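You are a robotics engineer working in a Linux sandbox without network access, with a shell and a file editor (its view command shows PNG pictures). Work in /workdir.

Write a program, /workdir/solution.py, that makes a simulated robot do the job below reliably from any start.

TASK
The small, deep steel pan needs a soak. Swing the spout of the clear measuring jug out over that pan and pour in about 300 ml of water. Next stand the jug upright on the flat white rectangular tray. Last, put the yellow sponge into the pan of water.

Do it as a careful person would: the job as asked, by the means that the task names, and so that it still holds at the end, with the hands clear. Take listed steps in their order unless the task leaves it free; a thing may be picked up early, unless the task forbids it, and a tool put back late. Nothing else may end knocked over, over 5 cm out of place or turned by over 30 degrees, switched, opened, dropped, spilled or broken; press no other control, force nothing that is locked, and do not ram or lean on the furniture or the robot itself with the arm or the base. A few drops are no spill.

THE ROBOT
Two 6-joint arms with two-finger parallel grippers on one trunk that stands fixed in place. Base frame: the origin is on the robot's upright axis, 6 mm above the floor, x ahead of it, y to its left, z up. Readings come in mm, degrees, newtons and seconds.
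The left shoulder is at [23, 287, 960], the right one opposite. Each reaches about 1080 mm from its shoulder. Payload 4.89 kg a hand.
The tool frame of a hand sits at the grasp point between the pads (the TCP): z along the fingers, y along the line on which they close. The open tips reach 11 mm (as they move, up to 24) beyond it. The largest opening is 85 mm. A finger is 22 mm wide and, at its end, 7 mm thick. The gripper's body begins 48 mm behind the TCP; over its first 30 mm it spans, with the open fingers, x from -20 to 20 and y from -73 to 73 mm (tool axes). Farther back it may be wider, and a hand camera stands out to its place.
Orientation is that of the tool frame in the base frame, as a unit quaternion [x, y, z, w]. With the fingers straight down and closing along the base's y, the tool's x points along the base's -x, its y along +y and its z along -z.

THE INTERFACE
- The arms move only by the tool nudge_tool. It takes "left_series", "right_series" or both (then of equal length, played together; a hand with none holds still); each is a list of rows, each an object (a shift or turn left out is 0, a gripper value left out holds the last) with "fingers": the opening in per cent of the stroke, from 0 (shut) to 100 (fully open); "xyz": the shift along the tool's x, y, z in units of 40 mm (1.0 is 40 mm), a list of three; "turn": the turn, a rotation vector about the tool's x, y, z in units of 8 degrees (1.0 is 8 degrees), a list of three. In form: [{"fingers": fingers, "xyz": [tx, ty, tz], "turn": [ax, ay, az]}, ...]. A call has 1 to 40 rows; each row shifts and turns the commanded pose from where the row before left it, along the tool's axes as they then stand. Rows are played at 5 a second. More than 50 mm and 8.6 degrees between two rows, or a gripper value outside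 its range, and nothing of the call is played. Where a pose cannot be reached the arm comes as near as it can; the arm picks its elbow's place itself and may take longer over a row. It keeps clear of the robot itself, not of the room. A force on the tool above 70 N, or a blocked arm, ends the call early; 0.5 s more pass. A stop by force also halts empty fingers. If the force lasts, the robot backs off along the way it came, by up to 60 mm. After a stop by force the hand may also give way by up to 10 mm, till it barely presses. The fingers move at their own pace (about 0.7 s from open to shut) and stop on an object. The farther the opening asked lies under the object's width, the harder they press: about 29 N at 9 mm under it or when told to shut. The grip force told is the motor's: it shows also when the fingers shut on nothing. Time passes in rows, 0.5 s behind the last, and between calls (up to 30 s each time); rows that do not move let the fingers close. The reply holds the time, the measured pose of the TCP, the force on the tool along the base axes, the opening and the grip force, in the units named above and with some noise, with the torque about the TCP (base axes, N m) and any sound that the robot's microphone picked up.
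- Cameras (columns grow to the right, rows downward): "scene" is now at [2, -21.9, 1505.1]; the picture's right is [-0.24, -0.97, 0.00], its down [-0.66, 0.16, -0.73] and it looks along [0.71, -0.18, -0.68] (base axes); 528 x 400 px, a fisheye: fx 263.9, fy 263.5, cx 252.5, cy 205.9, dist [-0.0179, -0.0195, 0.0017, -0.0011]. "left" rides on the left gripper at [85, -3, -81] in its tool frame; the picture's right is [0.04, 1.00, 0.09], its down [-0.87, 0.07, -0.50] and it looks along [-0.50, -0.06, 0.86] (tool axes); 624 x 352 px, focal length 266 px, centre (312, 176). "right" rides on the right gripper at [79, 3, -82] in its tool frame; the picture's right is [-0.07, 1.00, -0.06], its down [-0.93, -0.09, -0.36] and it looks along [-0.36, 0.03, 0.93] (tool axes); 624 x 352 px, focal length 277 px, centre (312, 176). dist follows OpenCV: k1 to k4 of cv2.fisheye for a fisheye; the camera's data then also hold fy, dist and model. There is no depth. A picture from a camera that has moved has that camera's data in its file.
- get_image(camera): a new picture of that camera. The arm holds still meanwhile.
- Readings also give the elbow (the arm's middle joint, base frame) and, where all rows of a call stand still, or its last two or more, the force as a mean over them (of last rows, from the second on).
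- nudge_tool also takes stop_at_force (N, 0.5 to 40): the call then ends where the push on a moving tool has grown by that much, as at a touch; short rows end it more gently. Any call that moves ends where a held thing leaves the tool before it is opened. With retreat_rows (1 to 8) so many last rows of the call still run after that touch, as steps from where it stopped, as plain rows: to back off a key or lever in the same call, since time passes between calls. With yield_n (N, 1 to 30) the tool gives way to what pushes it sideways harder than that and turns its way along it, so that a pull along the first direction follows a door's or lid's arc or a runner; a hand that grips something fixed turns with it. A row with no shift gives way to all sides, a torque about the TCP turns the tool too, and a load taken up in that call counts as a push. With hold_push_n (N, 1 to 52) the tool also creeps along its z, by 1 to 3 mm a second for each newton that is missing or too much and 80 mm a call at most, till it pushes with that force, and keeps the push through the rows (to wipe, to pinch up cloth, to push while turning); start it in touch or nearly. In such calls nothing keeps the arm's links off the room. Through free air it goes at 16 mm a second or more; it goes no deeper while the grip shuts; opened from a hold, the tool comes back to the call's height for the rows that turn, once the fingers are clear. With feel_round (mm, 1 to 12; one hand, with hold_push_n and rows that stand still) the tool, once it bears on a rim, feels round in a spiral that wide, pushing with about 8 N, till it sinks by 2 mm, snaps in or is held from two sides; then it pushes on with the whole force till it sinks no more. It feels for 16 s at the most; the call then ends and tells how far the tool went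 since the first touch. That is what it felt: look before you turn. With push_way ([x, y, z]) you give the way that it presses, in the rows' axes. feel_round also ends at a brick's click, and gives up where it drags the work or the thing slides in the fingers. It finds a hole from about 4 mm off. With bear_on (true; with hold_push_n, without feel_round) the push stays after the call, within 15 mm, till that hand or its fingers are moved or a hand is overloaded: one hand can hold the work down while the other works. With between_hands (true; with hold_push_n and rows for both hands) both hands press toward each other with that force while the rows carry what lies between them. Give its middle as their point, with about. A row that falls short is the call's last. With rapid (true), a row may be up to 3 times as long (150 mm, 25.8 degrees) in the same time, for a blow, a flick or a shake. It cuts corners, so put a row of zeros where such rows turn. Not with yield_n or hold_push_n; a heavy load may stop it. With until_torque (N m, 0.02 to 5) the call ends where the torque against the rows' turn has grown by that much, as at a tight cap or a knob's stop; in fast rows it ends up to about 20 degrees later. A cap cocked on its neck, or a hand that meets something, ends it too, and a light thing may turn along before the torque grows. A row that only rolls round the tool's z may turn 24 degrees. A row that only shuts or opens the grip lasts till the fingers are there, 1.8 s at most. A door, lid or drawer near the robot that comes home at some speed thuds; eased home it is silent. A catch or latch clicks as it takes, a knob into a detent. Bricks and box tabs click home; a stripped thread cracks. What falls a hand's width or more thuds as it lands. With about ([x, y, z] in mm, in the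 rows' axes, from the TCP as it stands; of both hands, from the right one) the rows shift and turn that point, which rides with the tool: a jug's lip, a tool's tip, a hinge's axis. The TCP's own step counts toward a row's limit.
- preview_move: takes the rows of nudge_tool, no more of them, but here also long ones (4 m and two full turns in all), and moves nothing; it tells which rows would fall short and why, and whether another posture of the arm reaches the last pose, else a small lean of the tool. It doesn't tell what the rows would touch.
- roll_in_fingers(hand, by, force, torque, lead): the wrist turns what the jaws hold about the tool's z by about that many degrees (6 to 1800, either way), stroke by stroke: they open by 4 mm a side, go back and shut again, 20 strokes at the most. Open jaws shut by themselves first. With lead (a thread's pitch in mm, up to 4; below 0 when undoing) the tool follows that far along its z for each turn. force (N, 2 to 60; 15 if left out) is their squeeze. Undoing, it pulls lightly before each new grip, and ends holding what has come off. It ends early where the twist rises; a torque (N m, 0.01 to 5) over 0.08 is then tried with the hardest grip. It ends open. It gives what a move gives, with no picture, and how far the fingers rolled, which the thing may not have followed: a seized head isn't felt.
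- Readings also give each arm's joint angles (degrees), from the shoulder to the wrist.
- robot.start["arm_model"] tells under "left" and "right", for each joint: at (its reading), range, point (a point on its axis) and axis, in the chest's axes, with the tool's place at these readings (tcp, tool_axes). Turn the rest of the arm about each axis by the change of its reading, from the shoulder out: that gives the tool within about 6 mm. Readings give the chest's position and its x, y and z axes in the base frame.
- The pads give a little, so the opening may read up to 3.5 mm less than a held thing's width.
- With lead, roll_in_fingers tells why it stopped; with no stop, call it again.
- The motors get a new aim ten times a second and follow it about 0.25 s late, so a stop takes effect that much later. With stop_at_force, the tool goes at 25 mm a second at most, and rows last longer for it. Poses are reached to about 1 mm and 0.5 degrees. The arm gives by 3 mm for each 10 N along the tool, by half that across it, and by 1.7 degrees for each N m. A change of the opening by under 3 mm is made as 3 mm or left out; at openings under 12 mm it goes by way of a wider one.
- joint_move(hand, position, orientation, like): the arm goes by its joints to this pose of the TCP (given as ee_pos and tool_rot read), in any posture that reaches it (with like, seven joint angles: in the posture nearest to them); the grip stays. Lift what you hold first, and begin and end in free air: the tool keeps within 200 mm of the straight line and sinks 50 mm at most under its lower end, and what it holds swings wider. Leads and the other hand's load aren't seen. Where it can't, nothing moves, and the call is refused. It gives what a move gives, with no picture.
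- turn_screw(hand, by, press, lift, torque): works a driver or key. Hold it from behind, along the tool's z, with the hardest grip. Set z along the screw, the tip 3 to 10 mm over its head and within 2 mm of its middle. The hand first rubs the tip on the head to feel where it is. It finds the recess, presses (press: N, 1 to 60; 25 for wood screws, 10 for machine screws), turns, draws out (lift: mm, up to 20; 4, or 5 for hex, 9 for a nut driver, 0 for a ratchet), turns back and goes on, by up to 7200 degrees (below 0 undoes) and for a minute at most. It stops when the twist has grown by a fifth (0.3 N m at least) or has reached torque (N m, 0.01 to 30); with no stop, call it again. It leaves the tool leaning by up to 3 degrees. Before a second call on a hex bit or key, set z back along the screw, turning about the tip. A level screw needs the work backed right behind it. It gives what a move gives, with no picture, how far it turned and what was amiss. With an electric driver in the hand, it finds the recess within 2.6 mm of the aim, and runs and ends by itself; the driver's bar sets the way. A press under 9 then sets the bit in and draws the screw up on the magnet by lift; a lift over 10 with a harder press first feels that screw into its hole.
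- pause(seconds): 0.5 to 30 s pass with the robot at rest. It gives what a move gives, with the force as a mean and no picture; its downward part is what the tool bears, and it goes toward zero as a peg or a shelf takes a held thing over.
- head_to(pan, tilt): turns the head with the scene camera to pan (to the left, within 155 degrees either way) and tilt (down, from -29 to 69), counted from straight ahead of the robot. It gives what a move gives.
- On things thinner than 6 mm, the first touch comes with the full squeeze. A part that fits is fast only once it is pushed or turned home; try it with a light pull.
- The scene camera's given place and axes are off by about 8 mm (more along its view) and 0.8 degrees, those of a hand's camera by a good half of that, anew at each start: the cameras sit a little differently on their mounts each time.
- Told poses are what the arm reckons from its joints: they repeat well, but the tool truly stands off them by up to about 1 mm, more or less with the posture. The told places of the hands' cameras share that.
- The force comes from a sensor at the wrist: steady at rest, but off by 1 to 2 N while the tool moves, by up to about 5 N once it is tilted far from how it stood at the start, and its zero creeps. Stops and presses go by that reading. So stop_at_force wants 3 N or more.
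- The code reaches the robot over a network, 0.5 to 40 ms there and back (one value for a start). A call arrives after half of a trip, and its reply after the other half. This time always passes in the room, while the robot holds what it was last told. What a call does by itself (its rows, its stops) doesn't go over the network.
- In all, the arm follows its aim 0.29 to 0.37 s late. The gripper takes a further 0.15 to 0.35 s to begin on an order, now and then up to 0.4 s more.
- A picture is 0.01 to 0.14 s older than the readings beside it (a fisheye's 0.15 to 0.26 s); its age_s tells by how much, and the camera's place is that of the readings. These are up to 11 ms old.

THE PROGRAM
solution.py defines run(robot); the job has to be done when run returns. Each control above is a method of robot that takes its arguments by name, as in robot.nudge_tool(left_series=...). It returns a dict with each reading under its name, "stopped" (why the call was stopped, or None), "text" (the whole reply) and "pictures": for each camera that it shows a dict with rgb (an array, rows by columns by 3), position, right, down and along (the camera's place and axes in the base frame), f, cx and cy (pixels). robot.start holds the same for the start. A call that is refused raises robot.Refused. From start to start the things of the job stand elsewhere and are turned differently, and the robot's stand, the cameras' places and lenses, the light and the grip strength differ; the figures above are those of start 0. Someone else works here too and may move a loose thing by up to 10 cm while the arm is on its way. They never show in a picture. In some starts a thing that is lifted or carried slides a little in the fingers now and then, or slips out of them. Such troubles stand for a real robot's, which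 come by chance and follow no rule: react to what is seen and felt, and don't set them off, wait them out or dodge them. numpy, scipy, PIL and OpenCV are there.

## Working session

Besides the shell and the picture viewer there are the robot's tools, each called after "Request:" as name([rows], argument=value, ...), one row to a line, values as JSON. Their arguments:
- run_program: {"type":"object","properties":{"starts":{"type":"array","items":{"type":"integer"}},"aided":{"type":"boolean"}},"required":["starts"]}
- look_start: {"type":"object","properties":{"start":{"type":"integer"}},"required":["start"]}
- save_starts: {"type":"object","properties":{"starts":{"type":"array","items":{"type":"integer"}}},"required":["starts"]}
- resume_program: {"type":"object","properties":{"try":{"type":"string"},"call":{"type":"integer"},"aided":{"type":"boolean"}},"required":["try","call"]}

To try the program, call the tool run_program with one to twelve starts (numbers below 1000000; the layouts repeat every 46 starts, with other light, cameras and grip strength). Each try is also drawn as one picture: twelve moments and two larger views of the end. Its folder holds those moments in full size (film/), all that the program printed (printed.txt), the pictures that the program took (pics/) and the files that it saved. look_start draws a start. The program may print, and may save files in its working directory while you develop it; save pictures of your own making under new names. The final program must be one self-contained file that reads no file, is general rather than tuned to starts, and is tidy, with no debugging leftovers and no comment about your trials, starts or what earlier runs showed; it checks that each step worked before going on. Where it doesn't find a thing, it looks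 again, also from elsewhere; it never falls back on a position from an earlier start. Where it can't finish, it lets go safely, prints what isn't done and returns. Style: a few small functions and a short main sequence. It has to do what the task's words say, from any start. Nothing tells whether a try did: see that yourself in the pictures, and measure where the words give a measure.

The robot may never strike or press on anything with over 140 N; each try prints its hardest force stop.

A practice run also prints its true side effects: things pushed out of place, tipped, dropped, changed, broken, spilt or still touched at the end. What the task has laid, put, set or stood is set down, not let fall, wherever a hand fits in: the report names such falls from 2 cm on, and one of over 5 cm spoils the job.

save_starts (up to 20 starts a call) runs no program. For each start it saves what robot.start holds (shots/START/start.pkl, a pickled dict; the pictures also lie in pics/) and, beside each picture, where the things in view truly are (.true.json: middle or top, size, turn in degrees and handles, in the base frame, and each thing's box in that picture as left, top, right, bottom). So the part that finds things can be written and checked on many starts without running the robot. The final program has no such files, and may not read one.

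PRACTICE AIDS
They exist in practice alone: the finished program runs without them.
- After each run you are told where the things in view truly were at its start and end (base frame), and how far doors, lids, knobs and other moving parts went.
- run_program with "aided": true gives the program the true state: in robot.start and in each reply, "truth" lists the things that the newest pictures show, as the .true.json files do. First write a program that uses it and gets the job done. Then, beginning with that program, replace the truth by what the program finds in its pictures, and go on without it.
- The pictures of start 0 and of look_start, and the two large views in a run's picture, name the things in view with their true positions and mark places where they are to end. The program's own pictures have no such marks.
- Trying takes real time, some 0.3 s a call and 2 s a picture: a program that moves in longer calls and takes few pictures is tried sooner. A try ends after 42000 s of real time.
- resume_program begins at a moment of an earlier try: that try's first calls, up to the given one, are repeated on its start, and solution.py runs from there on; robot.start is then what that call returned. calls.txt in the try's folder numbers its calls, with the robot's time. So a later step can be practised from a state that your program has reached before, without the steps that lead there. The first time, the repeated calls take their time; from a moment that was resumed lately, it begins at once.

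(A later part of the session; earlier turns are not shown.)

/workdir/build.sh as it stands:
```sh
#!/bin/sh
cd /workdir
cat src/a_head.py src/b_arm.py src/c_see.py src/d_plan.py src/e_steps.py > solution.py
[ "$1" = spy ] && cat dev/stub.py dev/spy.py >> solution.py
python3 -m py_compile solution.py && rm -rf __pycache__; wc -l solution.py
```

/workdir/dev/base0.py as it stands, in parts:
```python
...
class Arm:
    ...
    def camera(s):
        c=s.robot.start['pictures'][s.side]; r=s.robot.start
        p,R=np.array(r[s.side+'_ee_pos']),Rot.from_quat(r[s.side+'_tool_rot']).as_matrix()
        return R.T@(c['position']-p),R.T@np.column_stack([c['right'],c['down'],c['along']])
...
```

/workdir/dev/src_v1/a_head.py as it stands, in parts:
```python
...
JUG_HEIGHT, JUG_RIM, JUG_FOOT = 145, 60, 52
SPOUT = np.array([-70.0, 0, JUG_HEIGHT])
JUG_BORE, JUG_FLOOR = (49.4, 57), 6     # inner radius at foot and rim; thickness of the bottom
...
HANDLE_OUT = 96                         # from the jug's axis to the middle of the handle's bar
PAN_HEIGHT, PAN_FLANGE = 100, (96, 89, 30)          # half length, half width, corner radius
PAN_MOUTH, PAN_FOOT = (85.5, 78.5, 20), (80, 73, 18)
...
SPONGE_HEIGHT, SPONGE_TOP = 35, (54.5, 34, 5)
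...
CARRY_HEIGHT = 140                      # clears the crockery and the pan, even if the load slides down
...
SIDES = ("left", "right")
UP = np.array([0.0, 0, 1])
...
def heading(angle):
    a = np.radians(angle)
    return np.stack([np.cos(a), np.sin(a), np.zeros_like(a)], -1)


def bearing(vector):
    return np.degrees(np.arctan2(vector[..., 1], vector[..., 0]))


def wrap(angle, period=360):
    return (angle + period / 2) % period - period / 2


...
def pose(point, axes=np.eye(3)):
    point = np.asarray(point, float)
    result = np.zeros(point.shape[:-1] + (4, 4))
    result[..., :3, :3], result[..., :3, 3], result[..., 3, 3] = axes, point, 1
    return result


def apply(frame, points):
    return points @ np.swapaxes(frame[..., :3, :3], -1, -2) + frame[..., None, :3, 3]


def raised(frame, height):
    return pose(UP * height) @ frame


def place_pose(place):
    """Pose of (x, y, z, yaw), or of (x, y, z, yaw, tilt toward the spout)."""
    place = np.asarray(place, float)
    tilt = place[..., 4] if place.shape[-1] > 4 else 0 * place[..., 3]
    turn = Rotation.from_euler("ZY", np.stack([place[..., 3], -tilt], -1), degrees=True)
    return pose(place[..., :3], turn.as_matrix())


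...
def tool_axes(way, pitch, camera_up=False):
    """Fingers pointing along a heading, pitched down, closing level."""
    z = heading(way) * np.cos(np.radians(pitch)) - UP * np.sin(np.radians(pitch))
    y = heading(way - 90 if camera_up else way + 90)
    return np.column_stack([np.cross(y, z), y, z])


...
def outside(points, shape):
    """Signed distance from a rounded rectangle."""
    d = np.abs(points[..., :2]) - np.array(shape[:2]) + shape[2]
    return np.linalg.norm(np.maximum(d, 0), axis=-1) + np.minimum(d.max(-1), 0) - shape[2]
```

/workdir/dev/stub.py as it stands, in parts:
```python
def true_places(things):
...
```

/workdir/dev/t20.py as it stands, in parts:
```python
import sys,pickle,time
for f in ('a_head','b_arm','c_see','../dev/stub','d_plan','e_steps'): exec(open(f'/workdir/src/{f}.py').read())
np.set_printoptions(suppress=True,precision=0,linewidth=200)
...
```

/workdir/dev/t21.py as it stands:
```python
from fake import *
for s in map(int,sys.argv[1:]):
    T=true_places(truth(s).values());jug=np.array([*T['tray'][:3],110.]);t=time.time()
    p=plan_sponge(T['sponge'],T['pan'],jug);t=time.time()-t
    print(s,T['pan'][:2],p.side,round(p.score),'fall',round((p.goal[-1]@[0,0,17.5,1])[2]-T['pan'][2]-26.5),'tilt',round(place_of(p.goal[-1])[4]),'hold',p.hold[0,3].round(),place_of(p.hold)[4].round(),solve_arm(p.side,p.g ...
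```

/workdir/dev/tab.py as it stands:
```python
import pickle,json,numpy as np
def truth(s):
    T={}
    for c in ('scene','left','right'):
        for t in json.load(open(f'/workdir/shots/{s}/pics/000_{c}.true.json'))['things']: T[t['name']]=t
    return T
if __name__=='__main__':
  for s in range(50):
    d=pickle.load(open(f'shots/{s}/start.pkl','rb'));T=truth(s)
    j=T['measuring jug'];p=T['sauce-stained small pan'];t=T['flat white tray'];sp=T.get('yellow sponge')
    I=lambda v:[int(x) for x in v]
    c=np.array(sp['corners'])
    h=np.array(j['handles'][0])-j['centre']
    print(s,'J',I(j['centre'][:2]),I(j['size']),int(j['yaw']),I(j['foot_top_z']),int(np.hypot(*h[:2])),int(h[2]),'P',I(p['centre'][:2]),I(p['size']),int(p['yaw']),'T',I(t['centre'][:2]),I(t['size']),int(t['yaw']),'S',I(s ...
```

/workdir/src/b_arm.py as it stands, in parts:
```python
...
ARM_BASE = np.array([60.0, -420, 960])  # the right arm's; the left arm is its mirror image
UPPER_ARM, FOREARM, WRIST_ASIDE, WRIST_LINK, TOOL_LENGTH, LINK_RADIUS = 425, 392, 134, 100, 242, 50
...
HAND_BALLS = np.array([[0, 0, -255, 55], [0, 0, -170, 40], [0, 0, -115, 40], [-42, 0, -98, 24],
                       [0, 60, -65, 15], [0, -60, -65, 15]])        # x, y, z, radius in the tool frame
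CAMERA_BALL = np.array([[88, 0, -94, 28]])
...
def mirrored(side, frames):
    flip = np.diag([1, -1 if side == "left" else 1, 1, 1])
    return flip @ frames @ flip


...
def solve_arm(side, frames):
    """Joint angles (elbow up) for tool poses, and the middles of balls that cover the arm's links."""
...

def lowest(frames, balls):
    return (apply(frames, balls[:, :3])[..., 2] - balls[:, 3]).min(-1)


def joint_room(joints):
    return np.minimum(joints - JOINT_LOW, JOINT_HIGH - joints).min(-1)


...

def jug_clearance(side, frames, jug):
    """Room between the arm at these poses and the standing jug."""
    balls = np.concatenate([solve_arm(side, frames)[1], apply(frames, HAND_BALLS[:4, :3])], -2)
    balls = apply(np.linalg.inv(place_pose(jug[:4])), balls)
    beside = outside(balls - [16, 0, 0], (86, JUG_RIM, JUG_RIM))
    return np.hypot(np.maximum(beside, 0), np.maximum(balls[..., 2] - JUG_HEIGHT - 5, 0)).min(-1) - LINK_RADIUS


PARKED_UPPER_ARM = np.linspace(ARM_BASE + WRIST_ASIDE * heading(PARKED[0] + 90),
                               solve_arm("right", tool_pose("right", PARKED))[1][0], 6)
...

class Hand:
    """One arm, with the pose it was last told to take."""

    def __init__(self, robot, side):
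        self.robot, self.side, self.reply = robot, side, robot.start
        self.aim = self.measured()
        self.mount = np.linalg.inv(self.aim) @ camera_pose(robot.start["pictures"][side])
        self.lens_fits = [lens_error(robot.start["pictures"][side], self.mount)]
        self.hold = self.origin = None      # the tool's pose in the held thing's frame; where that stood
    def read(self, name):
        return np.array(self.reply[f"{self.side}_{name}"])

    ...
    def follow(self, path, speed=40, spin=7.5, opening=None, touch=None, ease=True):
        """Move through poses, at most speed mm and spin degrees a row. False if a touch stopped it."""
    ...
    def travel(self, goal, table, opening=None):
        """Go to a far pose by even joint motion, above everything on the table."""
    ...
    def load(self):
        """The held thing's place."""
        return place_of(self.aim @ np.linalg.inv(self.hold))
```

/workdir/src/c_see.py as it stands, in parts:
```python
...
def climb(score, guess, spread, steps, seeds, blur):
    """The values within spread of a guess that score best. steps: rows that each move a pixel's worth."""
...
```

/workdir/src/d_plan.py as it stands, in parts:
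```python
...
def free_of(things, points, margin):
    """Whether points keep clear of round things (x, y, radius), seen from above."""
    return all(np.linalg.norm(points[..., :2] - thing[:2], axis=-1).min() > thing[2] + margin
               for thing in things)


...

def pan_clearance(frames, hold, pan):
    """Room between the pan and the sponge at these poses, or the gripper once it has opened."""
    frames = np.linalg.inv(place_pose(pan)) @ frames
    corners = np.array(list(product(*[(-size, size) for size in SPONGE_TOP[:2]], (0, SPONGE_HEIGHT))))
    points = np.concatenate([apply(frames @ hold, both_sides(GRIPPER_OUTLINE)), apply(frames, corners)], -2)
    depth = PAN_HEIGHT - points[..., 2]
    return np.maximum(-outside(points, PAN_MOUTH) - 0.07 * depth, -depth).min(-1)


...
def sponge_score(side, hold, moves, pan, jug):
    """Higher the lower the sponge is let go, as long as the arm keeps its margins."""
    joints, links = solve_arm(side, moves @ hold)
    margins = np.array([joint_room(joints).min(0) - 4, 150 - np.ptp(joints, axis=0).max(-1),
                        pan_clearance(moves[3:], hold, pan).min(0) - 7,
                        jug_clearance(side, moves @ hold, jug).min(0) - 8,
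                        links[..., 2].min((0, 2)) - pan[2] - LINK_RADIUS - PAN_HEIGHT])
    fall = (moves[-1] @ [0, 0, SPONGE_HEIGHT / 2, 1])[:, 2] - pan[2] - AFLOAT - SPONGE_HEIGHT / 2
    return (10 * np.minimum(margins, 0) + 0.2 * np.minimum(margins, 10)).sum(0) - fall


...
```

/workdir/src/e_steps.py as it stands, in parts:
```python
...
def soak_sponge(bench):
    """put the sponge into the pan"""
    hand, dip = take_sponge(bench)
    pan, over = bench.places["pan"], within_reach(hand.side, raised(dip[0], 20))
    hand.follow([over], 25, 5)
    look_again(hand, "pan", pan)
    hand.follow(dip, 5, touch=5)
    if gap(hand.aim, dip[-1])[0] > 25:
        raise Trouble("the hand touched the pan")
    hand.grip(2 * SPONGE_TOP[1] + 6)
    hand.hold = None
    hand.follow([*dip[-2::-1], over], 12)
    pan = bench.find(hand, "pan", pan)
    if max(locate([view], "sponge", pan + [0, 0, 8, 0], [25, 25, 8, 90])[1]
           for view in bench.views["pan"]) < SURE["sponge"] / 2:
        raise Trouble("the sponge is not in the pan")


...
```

```bash
cd /workdir/dev; python3 - <<'E'
import pickle
s=pickle.load(open('/workdir/shots/0/start.pkl','rb'))
m=s['arm_model']['left']
print([j['range'] for j in (m['joints'] if isinstance(m,dict) else m)])
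E
cat > t22.py <<'E'
from fake import *
def moves2(choices,camera_up,sponge,pan):
    def placed(*columns):
        return place_pose(np.stack(np.broadcast_arrays(*columns), -1))
    pitch, ahead, skew, swing, x, y, spare, tilt, dive,bank = choices.T
    yaw = bearing(sponge) + wrap(sponge[3] - bearing(sponge), 180)
    hold = placed(ahead, 0, SPONGE_HEIGHT - 2, 0, -pitch) @ pose([0, 0, 0], tool_axes(0, 0, camera_up))
    start = placed(*sponge[:3], yaw) @ placed(ahead, 0, 0, skew) @ placed(-ahead, 0, 0, 0)
    moves = [start, raised(start, CARRY_HEIGHT)]
    for above in np.linspace(1, 0, 4):
        lean = tilt + above * dive
        R=placed(0,0,0,bearing(pan)+bank,lean)@placed(0,0,0,swing-bank)
        height = (AFLOAT + (1 - above) * spare + above * (PAN_HEIGHT + 10)+ np.abs(R[:,2,:2])@SPONGE_TOP[:2])
        moves.append(placed(pan[0] + x, pan[1] + y, pan[2] + height,0)@R)
    return hold, np.array(moves)
def sc(side, hold, moves, pan, jug,lim):
    joints, links = solve_arm(side, moves @ hold)
    margins = np.array([joint_room(joints).min(0) - 4, lim - np.ptp(joints, axis=0).max(-1),100 - np.ptp(joints[2:], axis=0).max(-1),100 - np.ptp(joints[:2], axis=0).max(-1),
                        pan_clearance(moves[3:], hold, pan).min(0) - 7,
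                        jug_clearance(side, moves @ hold, jug).min(0) - 8,
                        links[..., 2].min((0, 2)) - pan[2] - LINK_RADIUS - PAN_HEIGHT])
    fall = (moves[-1] @ [0, 0, SPONGE_HEIGHT / 2, 1])[:, 2] - pan[2] - AFLOAT - SPONGE_HEIGHT / 2
    return (10 * np.minimum(margins, 0) + 0.2 * np.minimum(margins, 10)).sum(0) - fall,fall
for s in map(int,sys.argv[1:]):
  T=true_places(truth(s).values());jug=np.array([*T['tray'][:3],110.]);sponge,pan=T['sponge'],T['pan']
  for lim in (170,400):
    out=[]
    for side,up,end in product(SIDES,(False,True),(-1,1)):
        f=lambda c,_:sc(side,*moves2(c,up,sponge,pan),pan,jug,lim)[0]-np.abs(c[:,1:4])@[.05,.2,.01]
        c,m=climb(f,np.array([70.,0,0,60*end,0,0,15,15,15,0]),np.array([20,38,12,70,25,25,15,20,15,90]),np.diag([1,2,1,2,2,2,1,1,1,3]),8000,4)
        out.append((round(m),side,up,c,sc(side,*moves2(c[None],up,sponge,pan),pan,jug,lim)[1]))
    print(s,lim,*max(out,key=lambda o:o[0]),flush=True)
E
(python3 t22.py 0 9 14 22 27 > /tmp/a.txt & python3 t22.py 33 35 41 42 45 > /tmp/b.txt; wait); cat /tmp/a.txt /tmp/b.txt
```

```text
0 170 -20 right False [ 66. -38.   0.  35. -13.   3.  25.  -3.  26. -22.] [28.]
0 400 -9 right True [ 66. -34.   0.  33.  -0.   3.  17.   0.  18.   7.] [17.]
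9 170 -10 right True [ 68. -29.  -0. -10.  -4.  16.  10.  13.  18.  86.] [18.]
9 400 -3 right True [62. 33. -3. 39. -3. -4.  0. 11. 18. 38.] [10.]
14 170 -14 left False [ 68. -38.   0.  22.   7. -22.   3.  24.  21. -85.] [21.]
14 400 -7 left True [ 69.  13.   4. -34.  10.  -1.   0.  15.  10. -22.] [15.]
22 170 -8 left True [ 80.  -7.   7.  19.   1. -14.   1.  19.  13. -52.] [17.]
22 400 0 left True [ 67.   8.   6. -47.  -1.   3.   0.   6.  14.  -0.] [7.]
27 170 -3 left False [ 84. -22.  -0.  37.  14. -23.   0.  25.  10. -53.] [13.]
27 400 -1 left True [ 69.  18.   4. -41.   8.  -3.   0.  10.   7. -41.] [9.]
33 170 -13 left True [ 75.  -8.   8.   2.  -7.  -2.   8.  13.  13. -53.] [21.]
33 400 -11 left True [ 70.  33.   9. -44.  -2.   1.   0.  18.  29. -38.] [17.]
35 170 -15 left True [ 79.  -8.   8.  -0.  -7. -10.   6.  16.   7. -36.] [23.]
35 400 -15 left True [ 84. -13.   8.   6.  -3. -16.   1.  22.   8. -47.] [23.]
41 170 -8 left False [ 84. -25.   1.  44.  23. -22.   3.  29.  26. -46.] [17.]
41 400 -8 left False [ 84. -25.   1.  44.  23. -22.   3.  29.  26. -46.] [17.]
42 170 -19 left False [ 70. -34.   0. -26. -10.   4.  27.   0.  29. -79.] [27.]
42 400 -9 left True [ 70. -26.   7. -30.  -3.   9.  12.   4.  18.  32.] [16.]
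45 170 -10 left False [ 81. -28.  -0. -67.  10.  14.   6.  19.  17.  16.] [18.]
45 400 -6 left True [ 73. -20.   5. -59.   7.  18.   6.  15.  21.  33.] [14.]Traceback (most recent call last):
  File "<stdin>", line 4, in <module>
KeyError: 'joints'
```

```bash
cd /workdir/dev; python3 - <<'E'
import pickle
s=pickle.load(open('/workdir/shots/0/start.pkl','rb'))
print(s['arm_model']['left'])
E
cd ..; for r in runs/008_start*; do echo $r; grep -i -E "dip|sponge" $r/printed.txt | tail -3 | cut -c1-200; done; cat runs/014_start42/printed.txt | tail
```

```text
{'at': [15.54, -6.27, 0.0, 80.73, 74.55, 90.0, 15.42], 'range': [[-170.0, 170.0], [-95.0, 112.0], [0.0, 0.0], [2.0, 164.0], [-66.0, 273.0], [-170.0, 170.0], [-175.0, 175.0]], 'point': [[60.0, 420.0, 0.0], [23.0, 287.0, 0.0], [23.0, 287.0, 0.0], [13.4, 425.7, 422.5], [377.3, 324.5, 527.4], [343.3, 202.1, 527.4], [439.8, 175.3, 427.6]], 'axis': [[0.0, 0.0, -1.0], [0.2679, 0.9634, 0.0], [0.0, 0.0, 0.0], [0.2679, 0.9634, 0.0], [-0.2679, -0.9634, 0.0], [0.9634, -0.2679, 0.0015], [-0.0015, 0.0004, 1.0]], 'slides': [False, False, False, False, False, False, False], 'tcp': [440.0, 175.2, 285.6], 'tool_axes': [[-1.0, 0.0021, -0.0015], [0.0021, 1.0, -0.0004], [0.0015, -0.0004, -1.0]]}
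runs/008_start1
sponge left [20.  0. 35.] [ 0.44  0.   -0.9 ] 16.0
sponge grip 44 45.9 6.2
runs/008_start11
sponge left [ 0.  0. 35.] [ 0.21  0.   -0.98] 8.0
sponge grip 44 46.0 7.8
runs/008_start13
sponge right [ 0.  0. 35.] [ 0.07  0.   -1.  ] 0.0
sponge grip 44 45.1 8.0
runs/008_start14
sponge left [35.  0. 35.] [ 0.07  0.   -1.  ] 8.0
sponge grip 44 46.8 7.0
runs/008_start16
sponge right [20.  0. 35.] [ 0.44  0.   -0.9 ] 0.0
sponge grip 44 45.4 8.1
runs/008_start21
sponge left [35.  0. 35.] [ 0.07  0.   -1.  ] 16.0
sponge grip 44 45.3 5.5
runs/008_start27
sponge left [35.  0. 35.] [ 0.44  0.   -0.9 ] 8.0
sponge grip 44 46.1 6.4
runs/008_start3
sponge left [ 0.  0. 35.] [ 0.07  0.   -1.  ] 0.0
sponge grip 44 46.8 7.7
runs/008_start33
sponge left [35.  0. 35.] [ 0.07  0.   -1.  ] 8.0
sponge grip 44 45.6 6.7
runs/008_start42
sponge left [20.  0. 35.] [ 0.07  0.   -1.  ] 8.0
sponge grip 44 47.2 7.6
runs/008_start6
sponge left [ 0.  0. 35.] [ 0.07  0.   -1.  ] 0.0
sponge grip 44 46.0 8.2
runs/008_start9
sponge right [35.  0. 35.] [ 0.44  0.   -0.9 ] 16.0
sponge grip 44 44.8 5.1
    h.follow([raised(grip,CARRY_HEIGHT+10)],20); snap('sup',h.side); print('w',h.read('gripper_width'),h.read('finger_force'),(np.linalg.inv(h.measured()@np.linalg.inv(p.hold))@[*robot.raw['yellow spo
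```

```bash
cd /workdir; cat > dev/ed.py <<'E'
def sub(f,a,b):
    f='/workdir/src/'+f+'.py';s=open(f).read();assert s.count(a)==1,(f,a,s.count(a));open(f,'w').write(s.replace(a,b))
E
cd dev; python3 - <<'E'
from ed import sub
sub('d_plan','''    return np.maximum(-outside(points, PAN_MOUTH) - 0.07 * depth, -depth).min(-1)
''','''    return np.max([-outside(points, PAN_MOUTH) - 0.07 * depth, -depth, outside(points, PAN_FLANGE)], 0).min(-1)
''')
sub('d_plan','''joint_room(joints).min(0) - 4, 150 - np.ptp(joints, axis=0).max(-1),
                        pan_clearance(moves[3:], hold, pan).min(0) - 7,
                        jug_clearance(side, moves @ hold, jug).min(0) - 8,''','''joint_room(joints).min(0) - 1, pan_clearance(moves, hold, pan).min(0) - 7,
                        jug_clearance(side, moves @ hold, jug).min(0) - 10,''')
sub('d_plan','''np.minimum(margins, 10)).sum(0) - fall
''','''np.minimum(margins, 10)).sum(0) - fall - roll / 100
''')
sub('d_plan','''    return (10 * np.minimum(margins''','''    roll = np.ptp(joints[..., 5], axis=0)
    return (10 * np.minimum(margins''')
sub('b_arm','''    balls = np.concatenate([solve_arm(side, frames)[1], apply(frames, HAND_BALLS[:4, :3])], -2)
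    balls = apply(np.linalg.inv(place_pose(jug[:4])), balls)
    beside = outside(balls - [16, 0, 0], (86, JUG_RIM, JUG_RIM))
    return np.hypot(np.maximum(beside, 0), np.maximum(balls[..., 2] - JUG_HEIGHT - 5, 0)).min(-1) - LINK_RADIUS
''','''    links, hand = solve_arm(side, frames)[1], np.vstack([HAND_BALLS, CAMERA_BALL])
    balls = apply(np.linalg.inv(place_pose(jug[:4])), np.concatenate([links, apply(frames, hand[:, :3])], -2))
    beside, above = outside(balls - [16, 0, 0], (86, JUG_RIM, JUG_RIM)), balls[..., 2] - JUG_HEIGHT - 5
    radii = [LINK_RADIUS] * links.shape[-2] + list(hand[:, 3])
    return (np.hypot(np.maximum(beside, 0), np.maximum(above, 0)) - radii).min(-1)
''')
sub('e_steps','''    hand.follow([over], 25, 5)
''','''    hand.travel(pose(hand.aim[:3, 3] + UP * 60, over[:3, :3]), bench.table)
    hand.follow([over], 25, 5)
''')
E
(python3 t21.py 0 9 14 21 22 24 27 1 7 > /tmp/a.txt & python3 t21.py 33 35 41 42 44 45 23 10 31 > /tmp/b.txt; wait); cat /tmp/a.txt /tmp/b.txt
```

```text
0 [1012.  -32.] right 2 fall 0 tilt 0 hold -18.0 -25.0 [ 29.  58.  47. 126. 103.  30.  13.  74.  13. 111.  82. -16.] 15.1
9 [991.  -6.] left -1 fall 2 tilt 2 hold -17.0 -22.0 [ 16.  36.  84. 142.  95.  13.  17.  74.  12. 110.  92.   4.] 15.6
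14 [993.  10.] left -12 fall 11 tilt 12 hold 17.0 20.0 [  12.   44.   69.  132.   95. -167.   14.   75.   12.  117.   80.  164.] 15.9
21 [969.   7.] left -5 fall 3 tilt 3 hold 8.0 21.0 [  10.   35.   85.  141.   95. -167.   16.   73.   12.  109.   84.  166.] 16.0
22 [996.  51.] left -9 fall 6 tilt 7 hold 14.0 22.0 [   9.   38.   83.  142.   95. -168.   11.   75.   12.  111.   74.  149.] 15.9
24 [961. -33.] left 4 fall 0 tilt 0 hold -20.0 -20.0 [ 11.  41.  77. 138.  92.   5.  18.  70.  19. 109.  85. -14.] 15.7
27 [1021.  168.] left -5 fall 5 tilt 5 hold 6.0 20.0 [   8.   41.   73.  134.   94. -168.    5.   74.   11.  110.   84.  167.] 15.6
1 [986. 225.] left 5 fall 0 tilt 0 hold -8.0 -13.0 [ -1.  34.  84. 131.  91.   4.   6.  67.  21.  99.  97.  30.] 15.3
7 [948.  60.] left 6 fall 0 tilt 0 hold -8.0 -12.0 [  8.  36.  81. 129.  91.   6.  14.  67.  21. 101.  91.   4.] 16.0
33 [1006.   45.] left -18 fall 22 tilt 24 hold 12.0 -9.0 [  9.  48.  56. 114.  91.   5.  15.  69.  23. 124.  94.   6.] 15.9
35 [989.   3.] left -9 fall 9 tilt 1 hold -25.0 24.0 [  11.   36.   86.  145.   95. -168.   18.   74.   11.  109.   96. -167.] 15.9
41 [1040.  184.] left -13 fall 12 tilt 13 hold 15.0 20.0 [   7.   45.   68.  132.   96. -164.    3.   74.   14.  119.   79.  163.] 15.5
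42 [1009.   44.] left 0 fall 0 tilt 0 hold -24.0 -22.0 [ 12.  37.  82. 141.  93.   8.  13.  74.  11. 107.  86. -10.] 15.7
44 [982.  60.] left 5 fall 0 tilt 0 hold -22.0 -18.0 [ 16.  37.  80. 134.  94.  13.  13.  66.  25. 108.  89.  -3.] 15.8
45 [1012.   88.] left -4 fall 7 tilt 8 hold -11.0 -21.0 [  6.  35.  88. 144.  94.  11.   6.  70.  21. 113.  70. -41.] 15.8
23 [905. -86.] right 3 fall 0 tilt 0 hold -38.0 -23.0 [ 27.  60.  41. 120. 103.  32.  14.  49.  61. 132.  92.   5.] 15.7
10 [945.  49.] left 5 fall 0 tilt 0 hold -8.0 -12.0 [  7.  36.  82. 130.  92.   9.  14.  68.  21. 100.  87. -12.] 15.6
31 [987. 183.] left -44 fall 0 tilt 0 hold 0.0 -19.0 [  8.  41.  74. 135.  94.  11.   8.  64.  31. 114.  94.  10.] 15.4
```

```bash
cd /workdir/dev; python3 - <<'E'
from ed import sub
sub('d_plan','''    return np.max([-outside(points, PAN_MOUTH) - 0.07 * depth, -depth, outside(points, PAN_FLANGE)], 0).min(-1)
''','''    return np.maximum(-outside(points, PAN_MOUTH) - 0.07 * depth, -depth).min(-1)
''')
sub('d_plan','''joint_room(joints).min(0) - 1, pan_clearance(moves, hold, pan).min(0) - 7,
                        jug_clearance(side, moves @ hold, jug).min(0) - 10,
                        links[..., 2].min((0, 2)) - pan[2] - LINK_RADIUS - PAN_HEIGHT])''','''joint_room(joints).min(0) - 1, room_in_pan(moves[3:], hold, pan).min(0) - 7,
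                        clearance(balls, jug, JUG_OUTLINE, JUG_HEIGHT).min(0) - 12,
                        clearance(balls[0], pan, PAN_FLANGE, PAN_HEIGHT) - 7])''')
sub('d_plan','''    joints, links = solve_arm(side, moves @ hold)
    margins''','''    joints, balls = solve_arm(side, moves @ hold)[0], arm_balls(side, moves @ hold)
    margins''')
sub('d_plan','def pan_clearance','def room_in_pan')
s=open('../src/b_arm.py').read();i=s.index('def jug_clearance');j=s.index('PARKED_UPPER_ARM =')
open('../src/b_arm.py','w').write(s[:i]+'''def arm_balls(side, frames):
    """Middles of the balls that cover the arm's links and the hand."""
    return np.concatenate([solve_arm(side, frames)[1], apply(frames, GRIPPER_BALLS[:, :3])], -2)


def clearance(balls, place, shape, height):
    """Room between the arm's balls and a standing thing."""
    balls = apply(np.linalg.inv(place_pose(place[:4])), balls)
    radii = np.pad(GRIPPER_BALLS[:, 3], (balls.shape[-2] - len(GRIPPER_BALLS), 0), constant_values=LINK_RADIUS)
    return (np.hypot(outside(balls, shape).clip(0), (balls[..., 2] - height).clip(0)) - radii).min(-1)


'''+s[j:])
E
grep -n "HAND_BALLS\|CAMERA_BALL\|links\|solve_arm" ../src/*.py
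```

```text
../src/b_arm.py:8:HAND_BALLS = np.array([[0, 0, -255, 55], [0, 0, -170, 40], [0, 0, -115, 40], [-42, 0, -98, 24],
../src/b_arm.py:10:CAMERA_BALL = np.array([[88, 0, -94, 28]])
../src/b_arm.py:28:def solve_arm(side, frames):
../src/b_arm.py:29:    """Joint angles (elbow up) for tool poses, and the middles of balls that cover the arm's links."""
../src/b_arm.py:49:    links = [bend + 160 * aside - 10 * UP, *np.linspace(bend, end, 6), end + 60 * aside,
../src/b_arm.py:51:    return np.stack(joints, -1), (np.stack(links, -2) + ARM_BASE) * [1, -1 if side == "left" else 1, 1]
../src/b_arm.py:80:    return nearer[np.argmax(solve_arm(side, nearer)[0][:, 2] > JOINT_LOW[2])]
../src/b_arm.py:84:    """Middles of the balls that cover the arm's links and the hand."""
../src/b_arm.py:85:    return np.concatenate([solve_arm(side, frames)[1], apply(frames, GRIPPER_BALLS[:, :3])], -2)
../src/b_arm.py:96:                               solve_arm("right", tool_pose("right", PARKED))[1][0], 6)
../src/b_arm.py:101:    joints, links = solve_arm(side, path)
../src/b_arm.py:103:    if (min(links[..., 2].min() - LINK_RADIUS, lowest(path, HAND_BALLS).min()) < table + 92
../src/b_arm.py:104:            or lowest(path, CAMERA_BALL).min() < table + 42
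../src/b_arm.py:105:            or np.linalg.norm(links[:, -3:, None] - other_arm, axis=-1).min() < 2 * LINK_RADIUS + 15
../src/b_arm.py:178:        ends, _ = solve_arm(self.side, np.array([self.aim, within_reach(self.side, goal)]))
../src/b_arm.py:180:        low = lowest(path, np.vstack([HAND_BALLS, CAMERA_BALL, [0, 0, 0, 30]]))
../src/d_plan.py:50:    camera_low = lowest(grip, CAMERA_BALL) < place[2] + CARRY_HEIGHT
../src/d_plan.py:51:    if camera_low and not free_of(crockery, apply(path, CAMERA_BALL[:, :3]), 35):
../src/d_plan.py:96:             (apply(jugs @ hold, np.vstack([HAND_BALLS, CAMERA_BALL])[:, :3]), 40)]
../src/d_plan.py:190:    joints, balls = solve_arm(side, moves @ hold)[0], arm_balls(side, moves @ hold)
```

```bash
cd /workdir/dev; python3 - <<'E'
from ed import sub
sub('b_arm','''HAND_BALLS = np.array([[0, 0, -255, 55], [0, 0, -170, 40], [0, 0, -115, 40], [-42, 0, -98, 24],
                       [0, 60, -65, 15], [0, -60, -65, 15]])        # x, y, z, radius in the tool frame
CAMERA_BALL = np.array([[88, 0, -94, 28]])
''','''HAND_BALLS = np.array([[0, 0, -255], [0, 0, -170], [0, 0, -115], [-42, 0, -98], [0, 60, -65], [0, -60, -65],
                       [88, 0, -94]])   # in the tool frame; the last one covers the camera
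BALL_RADII = np.array([LINK_RADIUS] * 9 + [55, 40, 40, 24, 15, 15, 28])
''')
sub('b_arm','''    """Joint angles (elbow up) for tool poses, and the middles of balls that cover the arm's links."""
    frames = mirrored(side, frames)
''','''    """Joint angles (elbow up) for tool poses, and the middles of balls that cover arm and hand."""
    frames = mirrored(side, frames)
''')
sub('b_arm','''    return np.stack(joints, -1), (np.stack(links, -2) + ARM_BASE) * [1, -1 if side == "left" else 1, 1]
''','''    balls = np.concatenate([np.stack(links, -2) + ARM_BASE, apply(frames, HAND_BALLS)], -2)
    return np.stack(joints, -1), balls * [1, -1 if side == "left" else 1, 1]
''')
sub('b_arm','''def lowest(frames, balls):
    return (apply(frames, balls[:, :3])[..., 2] - balls[:, 3]).min(-1)


''','')
s=open('../src/b_arm.py').read();i=s.index('def arm_balls');j=s.index('class Hand')
open('../src/b_arm.py','w').write(s[:i]+'''def clearance(balls, place, shape, height):
    """Room between the arm's balls and a standing thing."""
    balls = apply(np.linalg.inv(place_pose(place[:4])), balls)
    return (np.hypot(outside(balls, shape).clip(0), (balls[..., 2] - height).clip(0)) - BALL_RADII).min(-1)


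def leeway(side, path, table):
    """Degrees left to the nearest joint limit along a path; below 0 if the path can't be used."""
    joints, balls = solve_arm(side, path)
    heights = (balls[..., 2] - BALL_RADII - table).min(0)
    other_arm = PARKED_UPPER_ARM * [1, 1 if side == "left" else -1, 1]
    if (heights[:-1].min() < 92 or heights[-1] < 42
            or np.linalg.norm(balls[:, :, None] - other_arm, axis=-1).min() < 2 * LINK_RADIUS + 15
            or np.abs(np.diff(joints, axis=0)).max(initial=0) > 60):
        return -99
    return joint_room(joints).min()


'''+s[j:])
sub('b_arm','''        low = lowest(path, np.vstack([HAND_BALLS, CAMERA_BALL, [0, 0, 0, 30]]))
''','''        low = np.minimum(path[:, 2, 3] - 30, (solve_arm(self.side, path)[1][..., 2] - BALL_RADII).min(-1))
''')
sub('d_plan','''    camera_low = lowest(grip, CAMERA_BALL) < place[2] + CARRY_HEIGHT
    if camera_low and not free_of(crockery, apply(path, CAMERA_BALL[:, :3]), 35):
''','''    camera = apply(path, HAND_BALLS)[:, -1]
    if camera[2, 2] - BALL_RADII[-1] < place[2] + CARRY_HEIGHT and not free_of(crockery, camera, 35):
''')
sub('d_plan','np.vstack([HAND_BALLS, CAMERA_BALL])[:, :3]','HAND_BALLS')
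sub('d_plan','solve_arm(side, moves @ hold)[0], arm_balls(side, moves @ hold)','solve_arm(side, moves @ hold)')
sub('d_plan','clearance(balls, jug, JUG_OUTLINE, JUG_HEIGHT).min(0) - 12','clearance(balls - 16 * heading(jug[3]), jug, JUG_OUTLINE, JUG_HEIGHT).min(0) - 12')
sub('a_head','''SPOUT = np''','''JUG_OUTLINE = (86, JUG_RIM, JUG_RIM)    # from spout to handle: half length, half width, corner radius
SPOUT = np''')
sub('a_head','''100, (96, 89, 30)          # half length, half width, corner radius''','100, (96, 89, 30)')
import numpy as np
for f in ('a_head','b_arm'): exec(open(f'src_v1/{f}.py').read())
print(PARKED_UPPER_ARM[[0,-1]].round())
E
```

```text
[[  95. -291.  960.]
 [-128. -204. 1302.]]
```

```bash
cd /workdir/dev; python3 - <<'E'
from ed import sub
sub('b_arm','''HAND_BALLS = np''','''PARKED_UPPER_ARM = np.linspace([95, -291, 960], [-128, -204, 1302], 6)
HAND_BALLS = np''')
E
(python3 t21.py 0 9 14 21 22 24 27 1 7 > /tmp/a.txt & python3 t21.py 33 35 41 42 44 45 23 10 31 > /tmp/b.txt; wait); cat /tmp/a.txt /tmp/b.txt
```

```text
0 [1012.  -32.] right -16 fall 15 tilt 0 hold -22.0 23.0 [  29.   58.   46.  124.  102. -150.   12.   74.   11.  107.   82.  161.] 7.8
9 [991.  -6.] right -11 fall 9 tilt 10 hold 28.0 27.0 [  30.   56.   48.  127.  105. -147.   14.   76.   11.  122.   76.  161.] 7.9
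14 [993.  10.] left -11 fall 10 tilt 11 hold 18.0 21.0 [  12.   44.   70.  134.   95. -167.   14.   75.   12.  118.   80.  164.] 8.1
21 [969.   7.] left -4 fall 3 tilt 4 hold 4.0 20.0 [   9.   35.   86.  140.   95. -167.   16.   73.   12.  109.   84.  167.] 7.7
22 [996.  51.] left -8 fall 6 tilt 7 hold 14.0 21.0 [   9.   38.   83.  142.   95. -168.   11.   75.   11.  111.   75.  151.] 8.0
24 [961. -33.] left -9 fall 6 tilt -2 hold -31.0 20.0 [  12.   40.   78.  137.   94. -168.   18.   73.   11.  101.   85.  165.] 7.5
27 [1021.  168.] left -3 fall 3 tilt 3 hold 7.0 21.0 [   8.   41.   74.  136.   95. -168.    5.   74.   11.  109.   84.  168.] 7.8
1 [986. 225.] left 3 fall 0 tilt 0 hold -21.0 -8.0 [ -1.  33.  83. 124.  91.   4.   5.  69.  15.  92.  92.  13.] 8.2
7 [948.  60.] left 5 fall 0 tilt 0 hold -29.0 -7.0 [  8.  35.  81. 123.  91.   6.  14.  66.  21.  95.  91.   5.] 8.0
33 [1006.   45.] left -18 fall 16 tilt 18 hold 30.0 21.0 [  10.   47.   64.  131.   94. -168.   10.   75.   11.  120.   69.  151.] 7.7
35 [989.   3.] left -15 fall 17 tilt 5 hold -20.0 19.0 [  11.   37.   81.  137.   94. -167.   18.   73.   11.  107.   96. -166.] 7.8
41 [1040.  184.] left -11 fall 9 tilt 10 hold 20.0 21.0 [   7.   45.   69.  134.   95. -166.    4.   75.   11.  116.   83.  167.] 8.0
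42 [1009.   44.] left -16 fall 13 tilt 0 hold -26.0 22.0 [  12.   37.   81.  140.   95. -167.   12.   72.   11.  105.   84.  165.] 7.7
44 [982.  60.] left -3 fall 3 tilt -2 hold -28.0 17.0 [  16.   37.   80.  134.   94. -166.   12.   71.   13.   98.   86.  164.] 8.1
45 [1012.   88.] left -17 fall 17 tilt 3 hold -17.0 21.0 [   6.   35.   88.  143.   95. -167.    8.   73.   11.  105.   77.  149.] 8.0
23 [905. -86.] right -3 fall 5 tilt -5 hold -34.0 23.0 [  27.   60.   40.  120.  102. -149.   15.   51.   53.  121.   96. -160.] 7.7
10 [945.  49.] left 4 fall 0 tilt 0 hold -27.0 -8.0 [  7.  35.  82. 124.  91.   9.  14.  67.  21.  95.  88. -12.] 8.0
31 [987. 183.] left 5 fall 0 tilt 0 hold -30.0 -7.0 [  8.  41.  69. 118.  91.   9.   7.  66.  21.  94.  91.   9.] 8.1
```

```bash
cd /workdir/dev; python3 fake.py 0 42 6; cd ..; sh build.sh spy
```

```text
0 Done.
    154 49 8.2
42 Done.
    212 67 8.9
6 Done.
    139 48 8.3
1047 solution.py
```

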